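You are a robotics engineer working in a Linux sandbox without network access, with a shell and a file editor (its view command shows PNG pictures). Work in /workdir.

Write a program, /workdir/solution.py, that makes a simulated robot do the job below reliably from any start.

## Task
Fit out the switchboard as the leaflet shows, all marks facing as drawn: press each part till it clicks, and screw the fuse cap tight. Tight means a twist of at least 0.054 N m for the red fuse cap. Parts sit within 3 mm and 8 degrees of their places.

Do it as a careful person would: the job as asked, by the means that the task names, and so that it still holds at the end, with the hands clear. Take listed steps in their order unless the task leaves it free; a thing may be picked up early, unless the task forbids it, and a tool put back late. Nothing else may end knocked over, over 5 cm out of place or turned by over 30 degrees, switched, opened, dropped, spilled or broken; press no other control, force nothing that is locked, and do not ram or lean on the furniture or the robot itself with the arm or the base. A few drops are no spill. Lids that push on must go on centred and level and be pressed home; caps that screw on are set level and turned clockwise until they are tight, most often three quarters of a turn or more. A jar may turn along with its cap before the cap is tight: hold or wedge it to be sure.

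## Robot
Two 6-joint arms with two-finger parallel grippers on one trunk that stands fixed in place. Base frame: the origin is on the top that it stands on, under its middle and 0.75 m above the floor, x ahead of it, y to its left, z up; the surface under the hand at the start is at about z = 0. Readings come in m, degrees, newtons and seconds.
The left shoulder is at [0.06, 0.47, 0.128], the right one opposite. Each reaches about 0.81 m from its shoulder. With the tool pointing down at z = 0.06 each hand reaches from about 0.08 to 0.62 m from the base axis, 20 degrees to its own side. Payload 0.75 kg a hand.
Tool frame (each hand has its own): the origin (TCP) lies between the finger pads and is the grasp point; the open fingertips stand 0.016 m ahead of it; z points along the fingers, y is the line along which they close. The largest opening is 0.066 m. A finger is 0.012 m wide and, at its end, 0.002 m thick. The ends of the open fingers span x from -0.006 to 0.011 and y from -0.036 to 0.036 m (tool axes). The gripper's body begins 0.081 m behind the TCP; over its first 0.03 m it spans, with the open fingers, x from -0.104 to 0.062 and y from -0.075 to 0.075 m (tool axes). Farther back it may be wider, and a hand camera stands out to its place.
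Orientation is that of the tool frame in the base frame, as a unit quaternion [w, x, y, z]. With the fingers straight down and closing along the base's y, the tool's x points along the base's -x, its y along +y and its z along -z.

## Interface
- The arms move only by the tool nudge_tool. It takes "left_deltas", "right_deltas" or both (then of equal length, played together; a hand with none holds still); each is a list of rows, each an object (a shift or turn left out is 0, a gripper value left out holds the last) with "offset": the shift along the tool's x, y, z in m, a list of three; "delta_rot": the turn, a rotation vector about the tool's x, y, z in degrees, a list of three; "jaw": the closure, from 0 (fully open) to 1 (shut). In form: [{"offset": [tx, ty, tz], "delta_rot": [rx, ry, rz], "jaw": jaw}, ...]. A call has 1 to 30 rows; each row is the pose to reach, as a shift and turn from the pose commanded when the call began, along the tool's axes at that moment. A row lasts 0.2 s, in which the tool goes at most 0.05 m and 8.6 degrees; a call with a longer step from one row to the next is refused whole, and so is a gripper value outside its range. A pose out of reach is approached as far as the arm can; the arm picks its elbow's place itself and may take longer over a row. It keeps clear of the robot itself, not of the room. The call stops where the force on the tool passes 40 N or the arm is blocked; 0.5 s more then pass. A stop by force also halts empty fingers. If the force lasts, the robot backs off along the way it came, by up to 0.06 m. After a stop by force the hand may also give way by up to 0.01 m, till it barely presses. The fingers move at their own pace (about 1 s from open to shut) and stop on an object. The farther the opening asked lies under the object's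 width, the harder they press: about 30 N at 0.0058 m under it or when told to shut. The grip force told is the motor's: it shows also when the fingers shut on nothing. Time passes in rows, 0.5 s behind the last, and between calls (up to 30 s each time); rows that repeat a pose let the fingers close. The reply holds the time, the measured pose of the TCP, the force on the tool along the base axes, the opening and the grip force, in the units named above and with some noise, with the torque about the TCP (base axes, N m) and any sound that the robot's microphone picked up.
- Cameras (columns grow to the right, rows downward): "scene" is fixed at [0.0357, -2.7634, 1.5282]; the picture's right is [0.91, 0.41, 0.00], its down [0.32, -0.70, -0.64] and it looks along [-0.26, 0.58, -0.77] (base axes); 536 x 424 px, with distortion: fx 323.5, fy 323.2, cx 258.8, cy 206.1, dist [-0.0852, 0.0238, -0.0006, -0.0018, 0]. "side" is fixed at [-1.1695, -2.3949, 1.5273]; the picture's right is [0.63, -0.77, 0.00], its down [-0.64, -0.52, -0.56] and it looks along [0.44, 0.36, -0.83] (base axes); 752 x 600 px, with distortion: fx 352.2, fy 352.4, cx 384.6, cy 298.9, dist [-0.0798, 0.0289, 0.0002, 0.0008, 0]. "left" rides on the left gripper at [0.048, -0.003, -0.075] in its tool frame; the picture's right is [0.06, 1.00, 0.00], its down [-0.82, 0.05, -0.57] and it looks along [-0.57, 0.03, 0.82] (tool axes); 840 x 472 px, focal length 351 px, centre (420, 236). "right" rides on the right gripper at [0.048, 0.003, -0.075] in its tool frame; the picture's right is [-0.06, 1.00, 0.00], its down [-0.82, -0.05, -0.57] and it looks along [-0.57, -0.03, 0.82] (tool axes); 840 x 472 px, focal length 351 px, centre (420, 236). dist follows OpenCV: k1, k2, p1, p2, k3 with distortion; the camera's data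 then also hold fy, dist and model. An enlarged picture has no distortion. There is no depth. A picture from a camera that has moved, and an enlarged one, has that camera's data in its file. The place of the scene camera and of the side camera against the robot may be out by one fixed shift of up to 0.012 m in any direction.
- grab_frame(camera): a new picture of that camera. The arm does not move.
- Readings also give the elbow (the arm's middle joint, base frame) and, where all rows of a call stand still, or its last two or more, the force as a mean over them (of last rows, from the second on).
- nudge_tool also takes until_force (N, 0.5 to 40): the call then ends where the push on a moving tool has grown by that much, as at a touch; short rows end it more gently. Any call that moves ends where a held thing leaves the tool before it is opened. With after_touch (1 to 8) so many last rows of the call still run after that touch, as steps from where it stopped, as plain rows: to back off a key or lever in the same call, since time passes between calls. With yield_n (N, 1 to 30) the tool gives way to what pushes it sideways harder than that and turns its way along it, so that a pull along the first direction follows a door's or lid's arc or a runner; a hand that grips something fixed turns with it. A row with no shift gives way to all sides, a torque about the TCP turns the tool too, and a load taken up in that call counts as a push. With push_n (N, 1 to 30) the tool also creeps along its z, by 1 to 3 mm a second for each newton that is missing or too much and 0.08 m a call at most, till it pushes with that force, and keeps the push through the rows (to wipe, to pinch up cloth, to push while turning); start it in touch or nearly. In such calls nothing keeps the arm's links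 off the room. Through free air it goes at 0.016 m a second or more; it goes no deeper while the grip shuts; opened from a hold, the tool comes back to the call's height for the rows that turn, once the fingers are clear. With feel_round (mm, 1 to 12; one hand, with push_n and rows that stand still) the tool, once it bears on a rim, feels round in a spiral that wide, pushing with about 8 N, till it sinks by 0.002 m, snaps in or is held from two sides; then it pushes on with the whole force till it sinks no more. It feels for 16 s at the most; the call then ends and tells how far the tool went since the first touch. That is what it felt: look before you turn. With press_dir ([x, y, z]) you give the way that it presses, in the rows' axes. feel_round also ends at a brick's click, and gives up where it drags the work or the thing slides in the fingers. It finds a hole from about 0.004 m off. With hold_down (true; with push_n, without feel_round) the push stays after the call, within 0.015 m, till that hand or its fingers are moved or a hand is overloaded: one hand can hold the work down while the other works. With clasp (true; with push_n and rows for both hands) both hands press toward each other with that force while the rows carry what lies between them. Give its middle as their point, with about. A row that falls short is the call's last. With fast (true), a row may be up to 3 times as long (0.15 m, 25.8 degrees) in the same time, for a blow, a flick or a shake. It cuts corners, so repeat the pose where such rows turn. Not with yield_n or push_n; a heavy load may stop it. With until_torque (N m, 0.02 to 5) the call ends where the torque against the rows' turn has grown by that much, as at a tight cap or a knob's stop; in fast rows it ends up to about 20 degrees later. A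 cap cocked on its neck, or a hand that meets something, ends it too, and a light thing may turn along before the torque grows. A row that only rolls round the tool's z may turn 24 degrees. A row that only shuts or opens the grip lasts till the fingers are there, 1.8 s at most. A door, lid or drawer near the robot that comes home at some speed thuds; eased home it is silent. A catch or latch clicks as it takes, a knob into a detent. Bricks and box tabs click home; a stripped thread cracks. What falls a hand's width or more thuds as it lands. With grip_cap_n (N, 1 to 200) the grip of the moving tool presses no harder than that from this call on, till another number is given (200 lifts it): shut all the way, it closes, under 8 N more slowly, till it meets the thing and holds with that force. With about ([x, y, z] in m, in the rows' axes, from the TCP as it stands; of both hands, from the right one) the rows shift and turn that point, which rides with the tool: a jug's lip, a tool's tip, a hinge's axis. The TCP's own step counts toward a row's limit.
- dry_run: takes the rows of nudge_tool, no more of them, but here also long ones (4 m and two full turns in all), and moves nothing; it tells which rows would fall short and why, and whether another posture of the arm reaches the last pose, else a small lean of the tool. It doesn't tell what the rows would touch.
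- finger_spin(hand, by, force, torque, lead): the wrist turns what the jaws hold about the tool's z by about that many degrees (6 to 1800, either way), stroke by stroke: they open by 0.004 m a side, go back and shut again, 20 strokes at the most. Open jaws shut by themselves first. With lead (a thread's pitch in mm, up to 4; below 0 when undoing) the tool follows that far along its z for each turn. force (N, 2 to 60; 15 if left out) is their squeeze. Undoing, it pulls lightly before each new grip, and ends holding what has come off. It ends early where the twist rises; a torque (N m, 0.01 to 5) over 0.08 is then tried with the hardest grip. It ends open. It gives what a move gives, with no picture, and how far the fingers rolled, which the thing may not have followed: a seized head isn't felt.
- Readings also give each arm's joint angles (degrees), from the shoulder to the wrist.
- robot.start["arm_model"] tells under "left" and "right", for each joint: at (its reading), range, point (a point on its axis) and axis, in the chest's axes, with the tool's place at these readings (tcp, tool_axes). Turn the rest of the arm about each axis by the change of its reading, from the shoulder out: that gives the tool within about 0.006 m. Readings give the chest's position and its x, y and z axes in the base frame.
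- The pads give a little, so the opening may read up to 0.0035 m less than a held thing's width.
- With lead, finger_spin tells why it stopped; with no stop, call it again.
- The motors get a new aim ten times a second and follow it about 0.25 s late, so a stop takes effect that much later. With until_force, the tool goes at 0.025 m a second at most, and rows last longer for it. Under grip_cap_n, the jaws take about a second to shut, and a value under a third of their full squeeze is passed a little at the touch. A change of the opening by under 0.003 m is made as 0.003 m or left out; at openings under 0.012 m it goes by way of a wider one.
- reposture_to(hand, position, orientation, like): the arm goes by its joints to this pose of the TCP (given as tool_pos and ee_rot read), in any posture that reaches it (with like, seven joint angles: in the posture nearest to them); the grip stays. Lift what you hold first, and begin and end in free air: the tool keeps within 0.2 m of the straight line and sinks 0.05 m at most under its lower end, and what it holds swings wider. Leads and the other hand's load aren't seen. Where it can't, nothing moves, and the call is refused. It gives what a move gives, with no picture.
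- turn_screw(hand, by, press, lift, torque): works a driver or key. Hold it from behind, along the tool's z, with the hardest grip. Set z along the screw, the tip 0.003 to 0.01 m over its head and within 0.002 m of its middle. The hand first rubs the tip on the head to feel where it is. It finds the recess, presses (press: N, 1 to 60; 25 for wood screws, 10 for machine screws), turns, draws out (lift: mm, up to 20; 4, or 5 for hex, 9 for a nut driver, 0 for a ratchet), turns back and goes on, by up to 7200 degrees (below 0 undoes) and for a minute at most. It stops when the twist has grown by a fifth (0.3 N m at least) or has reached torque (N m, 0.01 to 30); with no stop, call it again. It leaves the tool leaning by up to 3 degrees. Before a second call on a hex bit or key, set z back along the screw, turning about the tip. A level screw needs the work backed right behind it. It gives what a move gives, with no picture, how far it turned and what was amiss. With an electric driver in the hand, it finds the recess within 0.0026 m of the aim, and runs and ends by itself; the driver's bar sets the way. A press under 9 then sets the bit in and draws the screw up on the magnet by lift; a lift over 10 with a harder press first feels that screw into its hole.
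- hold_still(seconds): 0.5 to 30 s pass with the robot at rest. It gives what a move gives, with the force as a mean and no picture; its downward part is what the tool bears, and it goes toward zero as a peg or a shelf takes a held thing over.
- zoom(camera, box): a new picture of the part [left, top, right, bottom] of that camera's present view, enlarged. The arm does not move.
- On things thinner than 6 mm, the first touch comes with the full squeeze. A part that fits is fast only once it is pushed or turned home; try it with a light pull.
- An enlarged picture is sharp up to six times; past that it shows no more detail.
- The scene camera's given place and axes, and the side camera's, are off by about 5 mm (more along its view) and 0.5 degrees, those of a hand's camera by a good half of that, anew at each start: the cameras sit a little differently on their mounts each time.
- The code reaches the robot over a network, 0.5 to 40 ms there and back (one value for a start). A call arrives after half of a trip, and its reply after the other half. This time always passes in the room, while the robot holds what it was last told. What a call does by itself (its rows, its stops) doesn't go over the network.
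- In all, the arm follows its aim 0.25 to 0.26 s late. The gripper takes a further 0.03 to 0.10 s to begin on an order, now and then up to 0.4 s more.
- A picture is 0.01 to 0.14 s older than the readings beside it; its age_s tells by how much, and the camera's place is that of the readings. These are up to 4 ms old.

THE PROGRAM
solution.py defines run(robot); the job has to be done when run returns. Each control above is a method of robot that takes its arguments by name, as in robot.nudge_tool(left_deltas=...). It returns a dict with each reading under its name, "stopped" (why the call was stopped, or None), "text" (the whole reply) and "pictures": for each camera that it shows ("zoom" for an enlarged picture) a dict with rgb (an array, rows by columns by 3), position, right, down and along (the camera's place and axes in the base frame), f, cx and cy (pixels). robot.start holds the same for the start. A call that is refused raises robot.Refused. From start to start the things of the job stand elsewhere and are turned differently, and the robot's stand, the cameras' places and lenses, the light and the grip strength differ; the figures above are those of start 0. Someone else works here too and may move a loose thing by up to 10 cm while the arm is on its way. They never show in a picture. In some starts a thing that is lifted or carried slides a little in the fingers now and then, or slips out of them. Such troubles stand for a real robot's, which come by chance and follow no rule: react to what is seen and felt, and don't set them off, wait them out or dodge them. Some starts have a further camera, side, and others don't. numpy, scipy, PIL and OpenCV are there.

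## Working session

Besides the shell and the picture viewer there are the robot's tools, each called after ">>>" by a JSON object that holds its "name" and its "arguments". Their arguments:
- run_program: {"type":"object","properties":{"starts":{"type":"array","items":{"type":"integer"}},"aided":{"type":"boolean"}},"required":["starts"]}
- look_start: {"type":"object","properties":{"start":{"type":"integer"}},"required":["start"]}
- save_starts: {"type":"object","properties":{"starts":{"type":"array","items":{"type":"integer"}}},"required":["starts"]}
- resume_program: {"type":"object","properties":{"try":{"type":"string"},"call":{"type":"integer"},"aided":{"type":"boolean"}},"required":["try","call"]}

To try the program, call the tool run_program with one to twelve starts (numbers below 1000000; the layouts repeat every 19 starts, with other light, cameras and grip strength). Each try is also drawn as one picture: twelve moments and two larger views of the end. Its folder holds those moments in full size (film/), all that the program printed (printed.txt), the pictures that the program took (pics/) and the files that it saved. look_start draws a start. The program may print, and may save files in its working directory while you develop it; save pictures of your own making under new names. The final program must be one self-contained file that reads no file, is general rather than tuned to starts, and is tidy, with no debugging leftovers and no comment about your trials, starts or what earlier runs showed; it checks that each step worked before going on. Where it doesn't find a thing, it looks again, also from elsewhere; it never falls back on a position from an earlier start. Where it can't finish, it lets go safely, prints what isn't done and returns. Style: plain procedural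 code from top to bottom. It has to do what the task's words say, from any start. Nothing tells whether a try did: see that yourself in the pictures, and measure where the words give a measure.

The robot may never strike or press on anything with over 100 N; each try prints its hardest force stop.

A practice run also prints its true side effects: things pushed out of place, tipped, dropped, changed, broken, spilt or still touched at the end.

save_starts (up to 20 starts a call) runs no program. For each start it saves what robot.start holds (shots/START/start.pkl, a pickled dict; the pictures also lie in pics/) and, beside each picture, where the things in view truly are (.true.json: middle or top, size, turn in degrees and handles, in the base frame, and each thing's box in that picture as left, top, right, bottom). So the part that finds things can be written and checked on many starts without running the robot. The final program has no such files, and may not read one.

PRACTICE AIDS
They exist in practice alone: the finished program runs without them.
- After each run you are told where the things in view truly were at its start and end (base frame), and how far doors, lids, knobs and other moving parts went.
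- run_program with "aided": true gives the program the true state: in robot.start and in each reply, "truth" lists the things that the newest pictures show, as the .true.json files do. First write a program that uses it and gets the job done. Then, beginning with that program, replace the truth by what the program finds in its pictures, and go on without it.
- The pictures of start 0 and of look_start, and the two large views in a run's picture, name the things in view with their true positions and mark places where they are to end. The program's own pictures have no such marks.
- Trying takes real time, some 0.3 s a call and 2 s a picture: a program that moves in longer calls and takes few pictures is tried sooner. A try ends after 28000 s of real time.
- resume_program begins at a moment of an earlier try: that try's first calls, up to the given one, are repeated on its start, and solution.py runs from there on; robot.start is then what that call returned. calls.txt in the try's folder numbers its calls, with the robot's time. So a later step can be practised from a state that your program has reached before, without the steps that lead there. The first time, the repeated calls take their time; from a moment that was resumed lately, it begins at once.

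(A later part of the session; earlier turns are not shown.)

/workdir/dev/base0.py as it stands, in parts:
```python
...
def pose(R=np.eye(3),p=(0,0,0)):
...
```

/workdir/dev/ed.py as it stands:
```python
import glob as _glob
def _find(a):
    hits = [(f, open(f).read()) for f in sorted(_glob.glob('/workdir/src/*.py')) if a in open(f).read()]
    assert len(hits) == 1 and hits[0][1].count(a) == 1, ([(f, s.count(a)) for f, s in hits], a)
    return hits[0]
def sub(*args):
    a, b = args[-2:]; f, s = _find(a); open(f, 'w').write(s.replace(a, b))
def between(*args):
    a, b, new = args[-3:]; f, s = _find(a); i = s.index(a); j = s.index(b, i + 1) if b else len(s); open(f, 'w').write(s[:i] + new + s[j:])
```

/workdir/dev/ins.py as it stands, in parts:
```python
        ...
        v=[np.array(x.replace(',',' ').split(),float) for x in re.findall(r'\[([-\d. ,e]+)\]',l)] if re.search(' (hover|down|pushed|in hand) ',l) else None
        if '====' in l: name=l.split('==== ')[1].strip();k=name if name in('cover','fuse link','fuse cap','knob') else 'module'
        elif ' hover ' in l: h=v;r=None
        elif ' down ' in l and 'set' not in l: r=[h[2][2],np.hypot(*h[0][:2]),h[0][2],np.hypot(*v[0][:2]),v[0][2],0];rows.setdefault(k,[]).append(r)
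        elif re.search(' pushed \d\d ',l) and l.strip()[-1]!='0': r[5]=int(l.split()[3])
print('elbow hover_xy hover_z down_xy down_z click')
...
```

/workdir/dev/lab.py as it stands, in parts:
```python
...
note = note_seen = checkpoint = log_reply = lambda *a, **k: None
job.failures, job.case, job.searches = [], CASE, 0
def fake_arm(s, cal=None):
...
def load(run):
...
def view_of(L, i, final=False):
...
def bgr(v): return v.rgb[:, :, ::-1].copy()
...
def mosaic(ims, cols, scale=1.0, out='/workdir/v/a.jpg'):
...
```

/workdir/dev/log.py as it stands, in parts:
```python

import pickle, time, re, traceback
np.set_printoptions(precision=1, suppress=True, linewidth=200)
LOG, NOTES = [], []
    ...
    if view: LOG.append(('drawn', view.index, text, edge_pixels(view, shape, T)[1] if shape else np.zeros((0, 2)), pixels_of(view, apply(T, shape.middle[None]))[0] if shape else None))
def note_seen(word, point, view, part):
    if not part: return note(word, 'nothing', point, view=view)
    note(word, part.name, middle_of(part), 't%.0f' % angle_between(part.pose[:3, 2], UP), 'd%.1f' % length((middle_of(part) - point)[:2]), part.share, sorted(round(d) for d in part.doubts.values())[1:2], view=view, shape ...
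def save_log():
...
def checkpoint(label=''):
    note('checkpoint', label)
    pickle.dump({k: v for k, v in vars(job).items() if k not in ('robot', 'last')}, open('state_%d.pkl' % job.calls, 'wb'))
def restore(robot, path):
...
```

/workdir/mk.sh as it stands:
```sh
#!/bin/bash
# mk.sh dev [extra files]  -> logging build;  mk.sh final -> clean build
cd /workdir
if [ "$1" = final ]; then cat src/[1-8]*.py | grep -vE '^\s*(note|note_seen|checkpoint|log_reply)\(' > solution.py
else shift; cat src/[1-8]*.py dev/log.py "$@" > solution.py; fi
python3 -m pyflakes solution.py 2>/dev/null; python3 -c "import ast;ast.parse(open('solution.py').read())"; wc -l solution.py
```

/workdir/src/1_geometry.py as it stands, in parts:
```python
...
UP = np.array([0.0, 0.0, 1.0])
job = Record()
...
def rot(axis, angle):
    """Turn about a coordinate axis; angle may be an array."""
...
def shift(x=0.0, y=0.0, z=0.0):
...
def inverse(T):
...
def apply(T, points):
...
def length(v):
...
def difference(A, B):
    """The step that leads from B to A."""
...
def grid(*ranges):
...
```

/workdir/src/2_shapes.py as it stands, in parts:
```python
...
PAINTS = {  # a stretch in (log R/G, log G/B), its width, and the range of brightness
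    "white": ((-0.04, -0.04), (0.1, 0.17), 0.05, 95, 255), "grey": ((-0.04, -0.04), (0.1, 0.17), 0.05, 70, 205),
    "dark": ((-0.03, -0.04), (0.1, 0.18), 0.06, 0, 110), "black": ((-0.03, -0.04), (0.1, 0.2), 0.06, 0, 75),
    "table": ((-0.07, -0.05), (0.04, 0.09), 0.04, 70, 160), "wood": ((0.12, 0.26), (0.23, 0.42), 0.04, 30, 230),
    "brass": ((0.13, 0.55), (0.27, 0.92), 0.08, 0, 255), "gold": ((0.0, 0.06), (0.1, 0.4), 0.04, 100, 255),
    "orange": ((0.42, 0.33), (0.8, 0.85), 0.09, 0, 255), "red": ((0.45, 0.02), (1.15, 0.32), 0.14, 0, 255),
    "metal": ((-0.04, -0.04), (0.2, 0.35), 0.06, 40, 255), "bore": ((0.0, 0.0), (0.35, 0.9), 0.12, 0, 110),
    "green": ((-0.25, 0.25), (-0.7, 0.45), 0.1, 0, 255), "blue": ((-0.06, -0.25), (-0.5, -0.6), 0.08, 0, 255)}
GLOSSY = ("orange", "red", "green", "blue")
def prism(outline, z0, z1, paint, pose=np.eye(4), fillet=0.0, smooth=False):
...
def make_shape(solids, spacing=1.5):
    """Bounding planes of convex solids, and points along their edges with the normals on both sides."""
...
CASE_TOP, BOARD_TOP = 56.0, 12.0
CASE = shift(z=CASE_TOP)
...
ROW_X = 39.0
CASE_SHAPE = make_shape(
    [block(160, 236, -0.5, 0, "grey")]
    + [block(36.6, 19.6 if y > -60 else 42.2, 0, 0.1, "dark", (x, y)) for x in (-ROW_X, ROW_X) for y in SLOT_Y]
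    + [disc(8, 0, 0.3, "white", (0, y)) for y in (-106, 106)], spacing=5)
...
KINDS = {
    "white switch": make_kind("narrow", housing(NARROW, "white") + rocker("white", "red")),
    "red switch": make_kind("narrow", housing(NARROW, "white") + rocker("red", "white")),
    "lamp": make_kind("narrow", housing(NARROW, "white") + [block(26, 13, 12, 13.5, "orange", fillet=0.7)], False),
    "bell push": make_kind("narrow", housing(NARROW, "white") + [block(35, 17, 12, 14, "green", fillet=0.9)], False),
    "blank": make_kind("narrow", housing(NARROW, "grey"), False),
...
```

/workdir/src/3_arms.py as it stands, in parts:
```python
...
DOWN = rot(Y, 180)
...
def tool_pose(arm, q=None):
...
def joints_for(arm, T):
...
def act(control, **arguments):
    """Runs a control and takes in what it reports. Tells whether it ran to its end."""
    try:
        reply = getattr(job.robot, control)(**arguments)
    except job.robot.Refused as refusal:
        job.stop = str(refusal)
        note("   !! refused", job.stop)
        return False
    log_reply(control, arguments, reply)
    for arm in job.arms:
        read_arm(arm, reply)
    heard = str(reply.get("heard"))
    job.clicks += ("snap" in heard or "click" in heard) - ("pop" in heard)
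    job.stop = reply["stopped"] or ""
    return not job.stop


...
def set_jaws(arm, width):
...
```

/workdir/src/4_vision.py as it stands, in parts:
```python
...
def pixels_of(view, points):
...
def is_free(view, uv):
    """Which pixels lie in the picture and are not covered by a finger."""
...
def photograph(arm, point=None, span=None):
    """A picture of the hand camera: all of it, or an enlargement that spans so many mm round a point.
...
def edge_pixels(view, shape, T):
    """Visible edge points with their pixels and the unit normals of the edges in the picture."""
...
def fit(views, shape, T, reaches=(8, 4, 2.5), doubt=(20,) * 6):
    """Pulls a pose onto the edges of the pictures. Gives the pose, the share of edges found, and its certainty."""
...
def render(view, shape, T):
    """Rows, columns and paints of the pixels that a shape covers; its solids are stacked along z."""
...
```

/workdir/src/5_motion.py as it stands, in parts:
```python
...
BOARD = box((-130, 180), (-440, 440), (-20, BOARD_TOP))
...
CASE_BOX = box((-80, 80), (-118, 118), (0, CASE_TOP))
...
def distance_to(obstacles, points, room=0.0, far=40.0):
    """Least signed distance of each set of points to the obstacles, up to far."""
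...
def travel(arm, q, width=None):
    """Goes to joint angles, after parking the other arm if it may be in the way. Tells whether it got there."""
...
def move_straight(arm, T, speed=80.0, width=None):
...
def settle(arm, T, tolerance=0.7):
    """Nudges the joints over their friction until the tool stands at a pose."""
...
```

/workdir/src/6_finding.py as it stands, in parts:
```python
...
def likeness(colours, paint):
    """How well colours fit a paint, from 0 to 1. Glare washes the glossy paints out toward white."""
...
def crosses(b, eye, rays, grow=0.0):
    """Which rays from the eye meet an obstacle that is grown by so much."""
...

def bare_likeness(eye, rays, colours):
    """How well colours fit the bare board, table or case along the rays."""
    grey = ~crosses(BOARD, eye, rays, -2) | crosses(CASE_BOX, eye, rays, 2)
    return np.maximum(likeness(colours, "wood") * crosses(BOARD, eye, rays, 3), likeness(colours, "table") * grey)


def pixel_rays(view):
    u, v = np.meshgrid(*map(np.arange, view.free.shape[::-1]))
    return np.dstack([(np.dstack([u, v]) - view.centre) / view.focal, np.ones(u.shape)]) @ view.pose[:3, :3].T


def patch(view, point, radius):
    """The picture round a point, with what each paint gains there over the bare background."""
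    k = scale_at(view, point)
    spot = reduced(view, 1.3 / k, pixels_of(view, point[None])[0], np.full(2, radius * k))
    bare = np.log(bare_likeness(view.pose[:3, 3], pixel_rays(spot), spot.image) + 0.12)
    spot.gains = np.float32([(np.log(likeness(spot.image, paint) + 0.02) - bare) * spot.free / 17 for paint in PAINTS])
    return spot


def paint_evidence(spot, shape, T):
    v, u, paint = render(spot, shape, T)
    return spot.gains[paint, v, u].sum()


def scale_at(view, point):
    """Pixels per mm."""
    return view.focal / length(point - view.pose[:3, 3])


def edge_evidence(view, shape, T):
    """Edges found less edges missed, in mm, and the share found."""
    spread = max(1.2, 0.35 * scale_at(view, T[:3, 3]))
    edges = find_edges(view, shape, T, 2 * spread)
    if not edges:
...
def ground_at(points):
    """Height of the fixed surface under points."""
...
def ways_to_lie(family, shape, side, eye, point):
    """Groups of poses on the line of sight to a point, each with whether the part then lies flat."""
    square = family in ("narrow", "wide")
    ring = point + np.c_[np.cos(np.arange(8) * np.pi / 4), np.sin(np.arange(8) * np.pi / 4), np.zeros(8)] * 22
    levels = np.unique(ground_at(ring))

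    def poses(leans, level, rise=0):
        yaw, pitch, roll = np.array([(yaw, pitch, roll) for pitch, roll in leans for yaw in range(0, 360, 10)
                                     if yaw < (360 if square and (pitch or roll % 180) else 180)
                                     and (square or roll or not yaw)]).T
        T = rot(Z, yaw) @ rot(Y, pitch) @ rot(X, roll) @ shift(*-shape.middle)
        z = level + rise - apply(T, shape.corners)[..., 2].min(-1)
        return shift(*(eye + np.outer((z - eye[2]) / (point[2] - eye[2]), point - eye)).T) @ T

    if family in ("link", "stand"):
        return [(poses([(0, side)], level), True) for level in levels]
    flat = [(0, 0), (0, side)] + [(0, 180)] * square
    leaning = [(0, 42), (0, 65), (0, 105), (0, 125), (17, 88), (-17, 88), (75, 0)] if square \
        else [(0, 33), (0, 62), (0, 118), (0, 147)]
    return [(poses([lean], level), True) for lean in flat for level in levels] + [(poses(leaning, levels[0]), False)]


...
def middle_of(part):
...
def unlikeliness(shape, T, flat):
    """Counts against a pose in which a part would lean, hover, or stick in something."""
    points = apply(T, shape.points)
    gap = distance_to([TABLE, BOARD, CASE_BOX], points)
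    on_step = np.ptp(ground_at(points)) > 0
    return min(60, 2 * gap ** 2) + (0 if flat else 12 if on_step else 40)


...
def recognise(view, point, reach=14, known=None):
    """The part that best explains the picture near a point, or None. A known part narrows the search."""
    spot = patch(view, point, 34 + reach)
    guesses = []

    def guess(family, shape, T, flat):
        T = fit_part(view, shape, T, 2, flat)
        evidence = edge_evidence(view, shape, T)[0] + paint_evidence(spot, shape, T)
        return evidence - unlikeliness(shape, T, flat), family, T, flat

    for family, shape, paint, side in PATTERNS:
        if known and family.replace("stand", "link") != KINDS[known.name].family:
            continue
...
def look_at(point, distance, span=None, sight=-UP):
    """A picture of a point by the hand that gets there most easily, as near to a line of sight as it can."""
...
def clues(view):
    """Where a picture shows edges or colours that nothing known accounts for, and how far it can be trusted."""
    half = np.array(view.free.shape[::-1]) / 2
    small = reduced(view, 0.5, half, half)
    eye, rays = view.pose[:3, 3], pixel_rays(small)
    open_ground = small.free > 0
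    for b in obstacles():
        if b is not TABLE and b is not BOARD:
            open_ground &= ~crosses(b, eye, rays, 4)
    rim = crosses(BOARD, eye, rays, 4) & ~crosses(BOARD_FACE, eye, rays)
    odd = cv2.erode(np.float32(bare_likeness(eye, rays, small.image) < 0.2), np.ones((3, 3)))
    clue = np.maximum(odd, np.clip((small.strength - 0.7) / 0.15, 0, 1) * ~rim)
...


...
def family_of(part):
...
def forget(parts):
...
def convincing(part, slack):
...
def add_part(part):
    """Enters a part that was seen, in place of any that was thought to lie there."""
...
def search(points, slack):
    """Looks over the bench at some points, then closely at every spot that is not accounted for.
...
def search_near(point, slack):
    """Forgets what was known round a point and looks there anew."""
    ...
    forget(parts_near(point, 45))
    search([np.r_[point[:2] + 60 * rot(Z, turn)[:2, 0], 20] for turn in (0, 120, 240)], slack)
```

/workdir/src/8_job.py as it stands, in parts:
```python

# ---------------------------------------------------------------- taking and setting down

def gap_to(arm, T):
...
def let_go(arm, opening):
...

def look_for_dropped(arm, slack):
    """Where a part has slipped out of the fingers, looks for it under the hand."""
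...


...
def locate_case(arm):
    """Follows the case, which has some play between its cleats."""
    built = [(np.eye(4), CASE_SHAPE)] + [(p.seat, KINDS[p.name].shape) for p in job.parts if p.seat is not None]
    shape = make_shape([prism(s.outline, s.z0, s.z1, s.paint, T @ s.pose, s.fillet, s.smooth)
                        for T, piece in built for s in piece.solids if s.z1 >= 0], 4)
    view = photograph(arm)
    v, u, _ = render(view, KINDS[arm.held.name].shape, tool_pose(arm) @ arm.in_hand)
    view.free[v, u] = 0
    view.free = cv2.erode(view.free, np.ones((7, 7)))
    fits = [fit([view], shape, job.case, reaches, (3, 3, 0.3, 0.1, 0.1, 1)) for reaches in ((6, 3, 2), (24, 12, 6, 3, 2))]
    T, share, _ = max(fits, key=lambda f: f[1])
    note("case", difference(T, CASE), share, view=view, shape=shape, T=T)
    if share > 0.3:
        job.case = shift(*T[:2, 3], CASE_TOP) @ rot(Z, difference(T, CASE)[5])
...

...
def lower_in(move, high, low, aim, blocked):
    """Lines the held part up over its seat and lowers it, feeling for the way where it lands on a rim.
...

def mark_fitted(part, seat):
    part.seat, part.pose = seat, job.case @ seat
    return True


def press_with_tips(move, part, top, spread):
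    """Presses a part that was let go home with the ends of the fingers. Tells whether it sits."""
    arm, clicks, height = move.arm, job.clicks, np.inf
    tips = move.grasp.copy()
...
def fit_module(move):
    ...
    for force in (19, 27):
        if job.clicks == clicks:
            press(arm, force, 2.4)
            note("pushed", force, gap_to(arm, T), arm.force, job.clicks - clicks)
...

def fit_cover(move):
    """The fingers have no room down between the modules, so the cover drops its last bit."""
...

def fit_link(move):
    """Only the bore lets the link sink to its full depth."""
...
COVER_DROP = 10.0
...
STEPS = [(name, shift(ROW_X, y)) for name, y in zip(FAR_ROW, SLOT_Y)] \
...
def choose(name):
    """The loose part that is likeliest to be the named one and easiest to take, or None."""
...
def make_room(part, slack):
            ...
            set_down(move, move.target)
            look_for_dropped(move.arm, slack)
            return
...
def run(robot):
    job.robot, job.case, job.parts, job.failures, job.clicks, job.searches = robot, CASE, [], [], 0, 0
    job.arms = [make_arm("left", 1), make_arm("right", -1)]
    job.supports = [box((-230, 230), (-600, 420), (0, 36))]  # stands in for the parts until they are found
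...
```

```bash
cd /workdir && cat > /tmp/e2.py <<'EOF'
exec(open('dev/ed.py').read())
sub('''job.clicks += ("snap" in heard or "click" in heard) - ("pop" in heard)''', '''job.clicks += heard.count("snap") + heard.count("click") - heard.count("pop")''')
sub('        if job.clicks == clicks:\n', '        if job.clicks <= clicks:\n')
between('    built = [(np.eye(4), CASE_SHAPE)]', '    view = photograph(arm)\n    v, u, _', '')
between('    fits = [fit([view], shape, job.case, reaches', '    if share > 0.3:', '''    T, share, _ = max((fit([view], job.built, job.case, reaches, (3, 3, 0.3, 0.1, 0.1, 1))
                       for reaches in ((6, 3, 2), (24, 12, 6, 3, 2))), key=lambda f: f[1])
    note("case", difference(T, CASE), share, view=view, shape=job.built, T=T)
''')
between('def mark_fitted(', 'def press_with_tips', '''def mark_fitted(part, seat):
    part.seat, part.pose = seat, job.case @ seat
    job.built = make_shape(job.built.solids + [prism(s.outline, s.z0, s.z1, s.paint, seat @ s.pose, s.fillet, s.smooth)
                                               for s in KINDS[part.name].shape.solids if s.level > 0], 4)
    return True


''')
sub('''    job.robot, job.case, job.parts, job.failures, job.clicks, job.searches = robot, CASE, [], [], 0, 0
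''', '''    job.robot, job.case, job.built = robot, CASE, CASE_SHAPE
    job.parts, job.failures, job.clicks, job.searches = [], [], 0, 0
''')
between('def fit_cover(', 'def fit_link(', '''def shove_cover(side):
    """Pushes one end of the cover up to the modules with the fingertips; if its other end rides on them, it drops."""
    arm = job.arms[side < 0]
    T = job.case @ shift(0, 115 * side, 2.5) @ rot(Z, 90 * side) @ DOWN @ shift(-9.3, 0, -16.5)
    if travel(arm, joints_for(arm, T @ shift(-28, 0, -35)), 10):
        move_straight(arm, T @ shift(x=-28))
        settle(arm, T @ shift(x=-28), 1.0)
        move_straight(arm, T, 25)
        note("   !! shoved", side, gap_to(arm, T), arm.force)
        move_straight(arm, T @ shift(-12, 0, -40))


def fit_cover(move):
    """The fingers have no room down between the modules, so the cover drops its last bit."""
    part = move.arm.held
    if lower_in(move, 18, 6.5, -2, 0.5) is None:
        return False
    let_go(move.arm, move.width + 6)
    move.seat = shift(z=-COVER_DROP) @ move.seat
    if press_with_tips(move, part, 8, 8):
        return True
    shove_cover(-1)
    shove_cover(1)
    return press_with_tips(move, part, 8, 8)


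''')
EOF
python3 /tmp/e2.py; sed -i 's/^job.failures, job.case, job.searches = \[\], CASE, 0/job.failures, job.case, job.searches, job.built = [], CASE, 0, CASE_SHAPE/' dev/lab.py
cat >> dev/lab.py <<'EOF'
def state_at(run, index, L):
    """restores the job's state from the last checkpoint before a picture"""
    n = sum(e[0] in ('act', 'view') for e in L[:index + 1])
    calls = sorted(int(f.split('_')[-1][:-4]) for f in glob.glob(f'/workdir/runs/{run}/state_*.pkl'))
    vars(job).update(pickle.load(open(f'/workdir/runs/{run}/state_{max(c for c in calls if c <= n)}.pkl', 'rb'))); job.built = CASE_SHAPE
    for p in job.parts:
        if p.seat is not None: mark_fitted(p, p.seat)
EOF
cat > dev/built.py <<'EOF'
exec(open('dev/lab.py').read())
stats = {}
for s in (100, 102, 103, 104, 105, 106, 108, 109, 110, 111):
    run = f'022_start{s}'; L = load(run)
    idx = [i for i, e in enumerate(L) if e[0] == 'view'][4:9] + [e[1] for e in L if e[0] == 'drawn' and e[2] == 'final']
    for i in idx:
        if i > 100: state_at(run, i, L)
        else: job.built, job.case = CASE_SHAPE, CASE
        if s == 106 and i > 100: continue
        v = view_of(L, i, True); canvas = np.full(v.free.shape, -1); r, c, p = render(v, job.built, job.case); canvas[r, c] = p
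        for k, paint in enumerate(PAINTS):
            m = cv2.erode(np.uint8((canvas == k) & (v.free > 0)), np.ones((5, 5))) > 0
            if m.sum() > 50:
                col = v.image[m][::5]; stats.setdefault((paint, i > 100), []).append(np.c_[-np.diff(np.log(col + 8), axis=-1), col.mean(-1), likeness(col, paint)])
for k, x in stats.items():
    x = np.vstack(x); print(k, len(x), 'bad %.3f' % (x[:, 3] < 0.2).mean(), np.percentile(x[:, :3], [1, 10, 50, 90, 99], axis=0).T.round(2).tolist())
EOF
python3 dev/built.py
```

```text
('white', False) 1027 bad 0.000 [[-0.05, -0.02, 0.0, 0.02, 0.04], [-0.02, -0.01, 0.01, 0.04, 0.07], [194.01, 201.01, 234.33, 254.13, 254.82]]
('grey', False) 443186 bad 0.000 [[-0.08, -0.06, -0.03, 0.01, 0.03], [-0.08, -0.06, -0.01, 0.02, 0.05], [87.96, 109.36, 153.1, 203.5, 244.63]]
('dark', False) 238981 bad 0.644 [[0.07, 0.13, 0.23, 0.38, 0.54], [0.02, 0.09, 0.18, 0.36, 0.53], [3.8, 10.86, 61.11, 104.39, 144.6]]
('white', True) 166549 bad 0.090 [[-0.33, -0.04, 0.01, 0.05, 0.5], [-0.55, -0.01, 0.03, 0.08, 0.27], [60.13, 118.18, 208.34, 249.79, 254.83]]
('grey', True) 63921 bad 0.007 [[-0.07, -0.05, -0.01, 0.02, 0.05], [-0.06, -0.0, 0.02, 0.03, 0.07], [85.89, 132.98, 167.94, 203.28, 229.92]]
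('dark', True) 28280 bad 0.377 [[-0.06, 0.03, 0.17, 0.31, 0.43], [-0.17, 0.05, 0.17, 0.29, 0.46], [3.73, 31.18, 85.52, 131.44, 197.42]]
('black', True) 12341 bad 0.077 [[-0.06, -0.02, 0.02, 0.08, 0.41], [-0.08, -0.03, 0.04, 0.09, 0.35], [18.31, 38.44, 57.52, 81.96, 171.32]]
('gold', True) 250958 bad 0.028 [[0.0, 0.06, 0.1, 0.14, 0.16], [0.13, 0.21, 0.33, 0.4, 0.45], [105.76, 138.48, 174.19, 209.78, 238.48]]
('orange', True) 5362 bad 0.808 [[0.21, 0.7, 0.79, 0.83, 0.87], [0.12, 0.65, 1.19, 1.33, 1.41], [83.33, 101.85, 110.16, 131.82, 175.16]]
('red', True) 31770 bad 0.046 [[-0.0, 0.43, 0.92, 1.21, 1.27], [-0.01, 0.03, 0.1, 0.19, 0.26], [57.43, 78.89, 108.69, 172.64, 251.16]]
('green', True) 17021 bad 0.037 [[-0.91, -0.81, -0.35, -0.14, -0.07], [0.12, 0.18, 0.29, 0.52, 0.56], [65.5, 78.79, 121.97, 184.99, 231.94]]
('blue', True) 19851 bad 0.034 [[-0.39, -0.31, -0.11, -0.02, 0.03], [-0.59, -0.53, -0.3, -0.12, 0.02], [60.59, 87.09, 128.54, 206.69, 235.5]]
```

```bash
cd /workdir && cat > /tmp/e3.py <<'EOF'
exec(open('dev/ed.py').read())
sub('''"orange": ((0.42, 0.33), (0.8, 0.85), 0.09, 0, 255)''', '''"orange": ((0.48, 0.33), (0.86, 1.3), 0.11, 0, 255)''')
sub('''    "green": ((-0.25''', '''    "slot": ((0.1, 0.05), (0.5, 0.5), 0.07, 0, 125),
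    "green": ((-0.25''')
sub('''0, 0.1, "dark", (x, y)) for x in (-ROW_X''', '''0, 0.1, "slot", (x, y)) for x in (-ROW_X''')
between('def bare_likeness(', 'def patch(', '''def pixel_rays(view):
    u, v = np.meshgrid(*map(np.arange, view.free.shape[::-1]))
    return np.dstack([(np.dstack([u, v]) - view.centre) / view.focal, np.ones(u.shape)]) @ view.pose[:3, :3].T


def bare_likeness(view):
    """How well the pixels fit the bare table or board, or the case as far as it is built."""
    eye, rays = view.pose[:3, 3], pixel_rays(view)
    grey = ~crosses(BOARD, eye, rays, -2) | crosses(CASE_BOX, eye, rays, 2)
    match = np.maximum(likeness(view.image, "wood") * crosses(BOARD, eye, rays, 3), likeness(view.image, "table") * grey)
    v, u, paints = render(view, job.built, job.case)
    for paint in np.unique(paints):
        pixels = v[paints == paint], u[paints == paint]
        match[pixels] = likeness(view.image[pixels], list(PAINTS)[paint])
    return match


def hide_built(view):
    """Masks the edges of the case and of what is fitted, so that they aren't taken for those of a loose part."""
    points, uv, normal = edge_pixels(view, job.built, job.case)
    k = scale_at(view, apply(job.case, points))
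    for at, along, scale in zip(uv, normal[:, ::-1] * [1, -1], k):
        if is_free(view, at) or (abs(at - view.centre) < 2000).all():
            ends = np.int32([at - 1.5 * scale * along, at + 1.5 * scale * along])
            cv2.polylines(view.free, [ends], False, 0, max(1, int(1.8 * scale)))


''')
sub('        if is_free(view, at) or (abs(at - view.centre) < 2000).all():\n', '        if abs(at).max() < 2000:\n')
sub('bare = np.log(bare_likeness(view.pose[:3, 3], pixel_rays(spot), spot.image) + 0.12)', 'bare = np.log(bare_likeness(spot) + 0.12)')
sub('bare_likeness(eye, rays, small.image) < 0.2', 'bare_likeness(small) < 0.2')
sub('''    levels = np.unique(ground_at(ring))
''', '''    levels = np.unique(np.r_[ground_at(ring), CASE_TOP + np.array([8, 13] if ground_at(point) == CASE_TOP else [])])
''')
sub('''    points = apply(T, shape.points)
    gap = distance_to(''', '''    points = apply(T, shape.points)
    if (ground_at(points) == CASE_TOP).all() and T[2, 3] > CASE_TOP:
        return 0 if flat else 12
    gap = distance_to(''')
sub('''    spot = patch(view, point, 34 + reach)
    guesses = []
''', '''    if point[2] > CASE_TOP:
        hide_built(view)
    spot = patch(view, point, 34 + reach)
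    guesses = []
''')
sub('''    search([np.r_[point[:2] + 60 * rot(Z, turn)[:2, 0], 20] for turn in (0, 120, 240)], slack)
''', '''    search([np.r_[point[:2] + 60 * rot(Z, turn)[:2, 0], 20] for turn in (0, 120, 240)], slack)


def search_case(part, slack):
    """Looks for a part on top of the case, outward from where it was last. Tells whether it lies there."""
    points = np.transpose(grid(np.arange(-64.0, 65, 32), np.arange(-96.0, 97, 32), [CASE_TOP + 16]))
    for point in points[np.argsort(length(points - middle_of(part)))]:
        view = look_at(point, 160, 110)
        seen = view and recognise(view, point, 18, part)
        note_seen("on case", point, view, seen)
        if convincing(seen, slack) and seen.name == part.name:
            add_part(seen)
            return True
    return False
''')
between('def look_for_dropped(', '# ------', '''def look_for_dropped(move, slack):
    """Where a part has slipped out of the fingers, looks for it under the hand: beside the case, then on it."""
    arm, part = move.arm, move.arm.held
    if not part:
        return
    note("   !! dropped", part.name, tool_pose(arm)[:3, 3])
    forget([part])
    kin = len([other for other in job.parts if family_of(other) == family_of(part)])
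    arm.held, part.pose, part.flat, part.rivals = None, tool_pose(arm) @ arm.in_hand, False, []
    if length((part.pose - move.target)[:2, 3]) < 10:
        part.pose = shift(z=2) @ move.target
    move_straight(arm, shift(z=30) @ tool_pose(arm))
    if part.name == "cover":
        add_part(part)
        return
    search_near(middle_of(part), slack + 0.05)
    if len([other for other in job.parts if family_of(other) == family_of(part)]) <= kin \\
            and distance_to([CASE_BOX], part.pose[None, :3, 3] * [1, 1, 0]) < 40:
        search_case(part, slack)


''')
s = open('src/8_job.py').read().replace('look_for_dropped(move.arm, slack)', 'look_for_dropped(move, slack)'); open('src/8_job.py', 'w').write(s)
EOF
python3 /tmp/e3.py; ./mk.sh dev; cat > dev/neg.py <<'EOF'
# negatives: recognise on the case where no loose part lies
exec(open('dev/lab.py').read())
ims = []
for run, idx in (('022_start105', None), ('022_start100', None), ('022_start102', [5, 8])):
    L = load(run)
    for i in idx or [e[1] for e in L if e[0] == 'drawn' and e[2] == 'final']:
        if idx: i = [k for k, e in enumerate(L) if e[0] == 'view'][i]; job.built, job.case = CASE_SHAPE, CASE
        else:
            state_at(run, i, L)
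            if run.endswith('100'): mark_fitted(choose('knob'), STEPS[-1][1])
        for name in ('white switch', 'outlet', 'fuse cap', 'knob') if not run.endswith('100') else ('white switch', 'fuse link'):
            for x, y in ((32, 64), (-32, 32), (32, -64)):
                v = view_of(L, i, bool(idx)); point = np.array([x, y, 72.0])
                if not is_free(v, pixels_of(v, point[None])[0]): continue
                known = Record(name=name, pose=shift(39, 11.3, 58), flat=False, rivals=[], doubts={name: 0})
                t = time.time(); p = recognise(v, point, 18, known)
                print(run, i, name, point, '%.1fs' % (time.time() - t), p and (p.name, middle_of(p), round(p.evidence), round(p.share, 2), convincing(p, 0)), flush=True)
        im = bgr(v); im[v.free == 0] //= 3; ims.append(im[::-1, ::-1])
mosaic(ims, 3, 0.6)
EOF
python3 dev/neg.py | cut -c1-150
```

```text
1814 solution.py
022_start105 544 white switch [-32.  32.  72.] 0.9s None
022_start105 544 white switch [ 32. -64.  72.] 0.8s None
022_start105 544 outlet [-32.  32.  72.] 1.1s None
022_start105 544 outlet [ 32. -64.  72.] 0.9s None
022_start105 544 fuse cap [-32.  32.  72.] 0.1s None
022_start105 544 fuse cap [ 32. -64.  72.] 0.1s None
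022_start105 544 knob [-32.  32.  72.] 0.1s None
022_start105 544 knob [ 32. -64.  72.] 0.1s None
022_start105 548 white switch [32. 64. 72.] 3.1s None
022_start105 548 white switch [-32.  32.  72.] 0.8s None
022_start105 548 outlet [32. 64. 72.] 0.9s None
022_start105 548 outlet [-32.  32.  72.] 0.9s None
022_start105 548 fuse cap [32. 64. 72.] 0.2s None
022_start105 548 fuse cap [-32.  32.  72.] 0.1s None
022_start105 548 knob [32. 64. 72.] 0.1s None
022_start105 548 knob [-32.  32.  72.] 0.1s None
022_start100 935 white switch [-32.  32.  72.] 3.4s None
022_start100 935 white switch [ 32. -64.  72.] 2.4s None
022_start100 935 fuse link [-32.  32.  72.] 0.2s None
022_start100 935 fuse link [ 32. -64.  72.] 0.2s None
022_start100 938 white switch [32. 64. 72.] 2.4s None
022_start100 938 white switch [-32.  32.  72.] 0.8s None
022_start100 938 fuse link [32. 64. 72.] 0.2s ('fuse link', array([22.52, 54.47, 66.94]), 27, np.float64(0.52), np.True_)
022_start100 938 fuse link [-32.  32.  72.] 0.2s None
022_start102 14 white switch [32. 64. 72.] 2.6s None
022_start102 14 white switch [-32.  32.  72.] 4.0s None
022_start102 14 outlet [32. 64. 72.] 1.0s None
022_start102 14 outlet [-32.  32.  72.] 1.0s None
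022_start102 14 fuse cap [32. 64. 72.] 0.2s None
022_start102 14 fuse cap [-32.  32.  72.] 0.2s None
022_start102 14 knob [32. 64. 72.] 0.1s None
022_start102 14 knob [-32.  32.  72.] 0.1s None
022_start102 20 white switch [32. 64. 72.] 4.1s None
022_start102 20 white switch [-32.  32.  72.] 4.1s None
022_start102 20 white switch [ 32. -64.  72.] 2.6s None
022_start102 20 outlet [32. 64. 72.] 1.0s None
022_start102 20 outlet [-32.  32.  72.] 0.9s None
022_start102 20 outlet [ 32. -64.  72.] 1.1s None
022_start102 20 fuse cap [32. 64. 72.] 0.2s None
022_start102 20 fuse cap [-32.  32.  72.] 0.2s None
022_start102 20 fuse cap [ 32. -64.  72.] 0.1s None
022_start102 20 knob [32. 64. 72.] 0.1s None
022_start102 20 knob [-32.  32.  72.] 0.1s None
022_start102 20 knob [ 32. -64.  72.] 0.3s None
```

View /workdir/v/a.jpg

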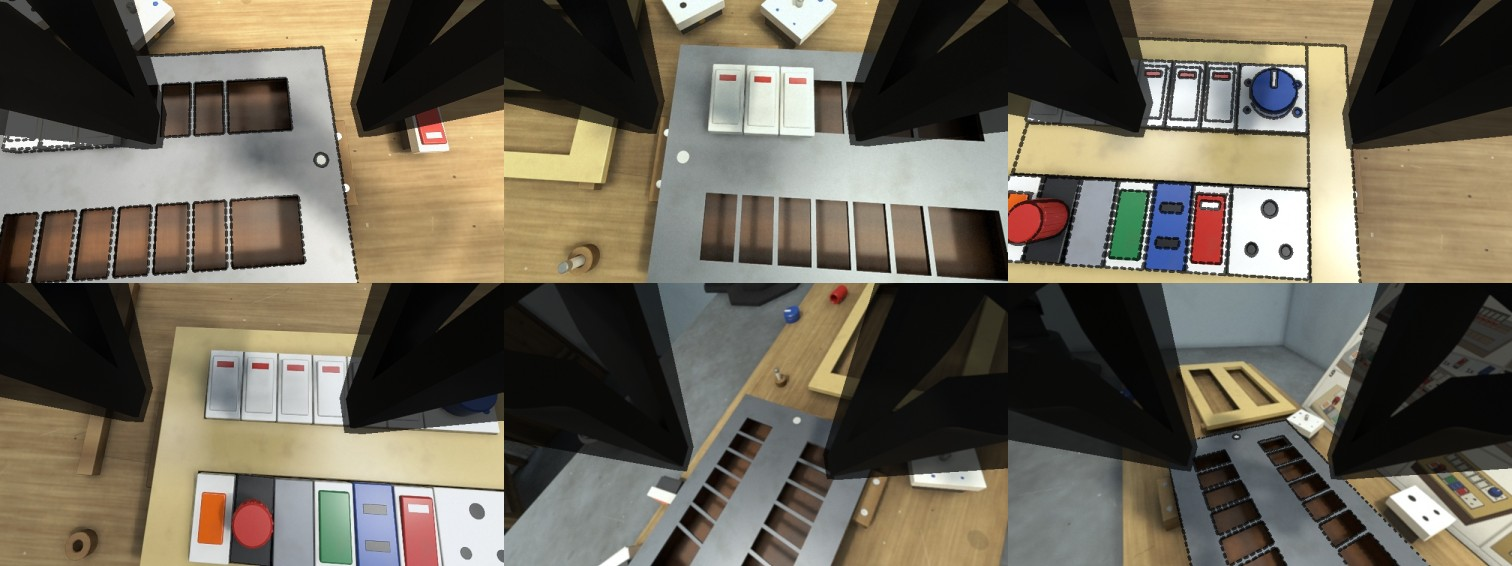

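```bash
cd /workdir && python3 - <<'EOF'
exec(open('dev/ed.py').read())
sub("if convincing(seen, slack) and seen.name == part.name:", "if convincing(seen, slack) and seen.name == part.name and seen.evidence > 35:")
EOF
cat > dev/x9.py <<'EOF'


# stress test: drops parts over the case, misplaces the cover
_lower_in, _install = lower_in, install
def install(name, seat):
    if not hasattr(job, 'rng'):
        job.rng = np.random.default_rng(int(abs(job.robot.start['left_tool_pos'][0] * 1e4) + abs(job.robot.start['right_tool_pos'][1] * 1e5)))
        job.victims = set(job.rng.choice(14, 3, replace=False).tolist()) | {14, int(job.rng.integers(15, 18))}; job.step = -1
    job.step += 1; job.tripped = job.step not in job.victims
    done = _install(name, seat)
    if not done and job.step < 14 and not job.tripped is None: note('   !! GAVE UP', name)
    return done
def lower_in(move, high, low, aim, blocked):
    if job.tripped: return _lower_in(move, high, low, aim, blocked)
    job.tripped, arm, rng = True, move.arm, job.rng
    if arm.held.name == 'cover':
        seat, dy = move.seat, rng.choice([-1, 1]) * rng.uniform(2, 5)
        note('   !! INJECT cover offset', dy)
        move.seat = shift(y=dy) @ seat; T = _lower_in(move, high, low, aim, 3.0); move.seat = seat
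        return T
    mode = rng.choice(['high', 'low', 'way'])
    off = {'high': shift(*rng.normal(0, 1.5, 2), high), 'low': shift(*rng.normal(0, 0.7, 2), low + 1), 'way': shift(*rng.uniform(-45, 45, 2), high + 15) @ rot(Z, rng.uniform(-20, 20))}[mode]
    seat = job.case @ move.seat
    T = shift(*seat[:3, 3]) @ off @ shift(*-seat[:3, 3]) @ seat @ inverse(arm.in_hand)
    if not travel(arm, joints_for(arm, shift(z=20) @ T)): return _lower_in(move, high, low, aim, blocked)
    move_straight(arm, T)
    note('   !! INJECT drop', mode, arm.held.name, (tool_pose(arm) @ arm.in_hand)[:3, 3])
    set_jaws(arm, arm.width + 8); arm.grip = 200
    return None
EOF
python3 - <<'EOF'
s = open('/workdir/dev/log.py').read()
s = s.replace("import pickle, time, re, traceback", "import pickle, time, re, traceback, resource")
s = s.replace("    note('checkpoint', label)\n", "    note('checkpoint', label, 'rss %d' % (resource.getrusage(0).ru_maxrss // 1024)); open('notes.txt', 'w').write('\\n'.join(NOTES) + '\\n')\n")
s = s.replace("def note_seen(word, point, view, part):\n", "def note_seen(word, point, view, part):\n    if not view: return note(word, 'no view', point)\n")
s = s.replace("part.share, sorted(", "part.share, 'e%.0f' % getattr(part, 'evidence', 0), sorted(")
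open('/workdir/dev/log.py', 'w').write(s)
s = open('/workdir/dev/ins.py').read().replace("name=l.split('==== ')[1].strip()", "name=l.split('==== ')[1].split(' rss')[0].strip()").replace("re.search(' pushed", "re.search(r' pushed")
open('/workdir/dev/ins.py', 'w').write(s)
EOF
./mk.sh dev dev/x9.py; cat r15.sh dev/r15.sh 2>/dev/null | head; rm -rf runs/01[0-4]*/pics runs/01[5-9]*/pics runs/020*/pics; du -sh runs; df -h /workdir | tail -1
```

```text
1844 solution.py
export OMP_NUM_THREADS=1 OPENBLAS_NUM_THREADS=1; (python3 dev/t15.py $1 & python3 dev/t15.py $2; wait); python3 -c "
import cv2,numpy as np
cv2.imwrite('v/a.jpg',np.vstack([cv2.imread(f'v/b{i}.jpg') for i in ($1,$2)]))"
2.2G	runs
/dev/vda        252G  3.7G   78G   5% /
```

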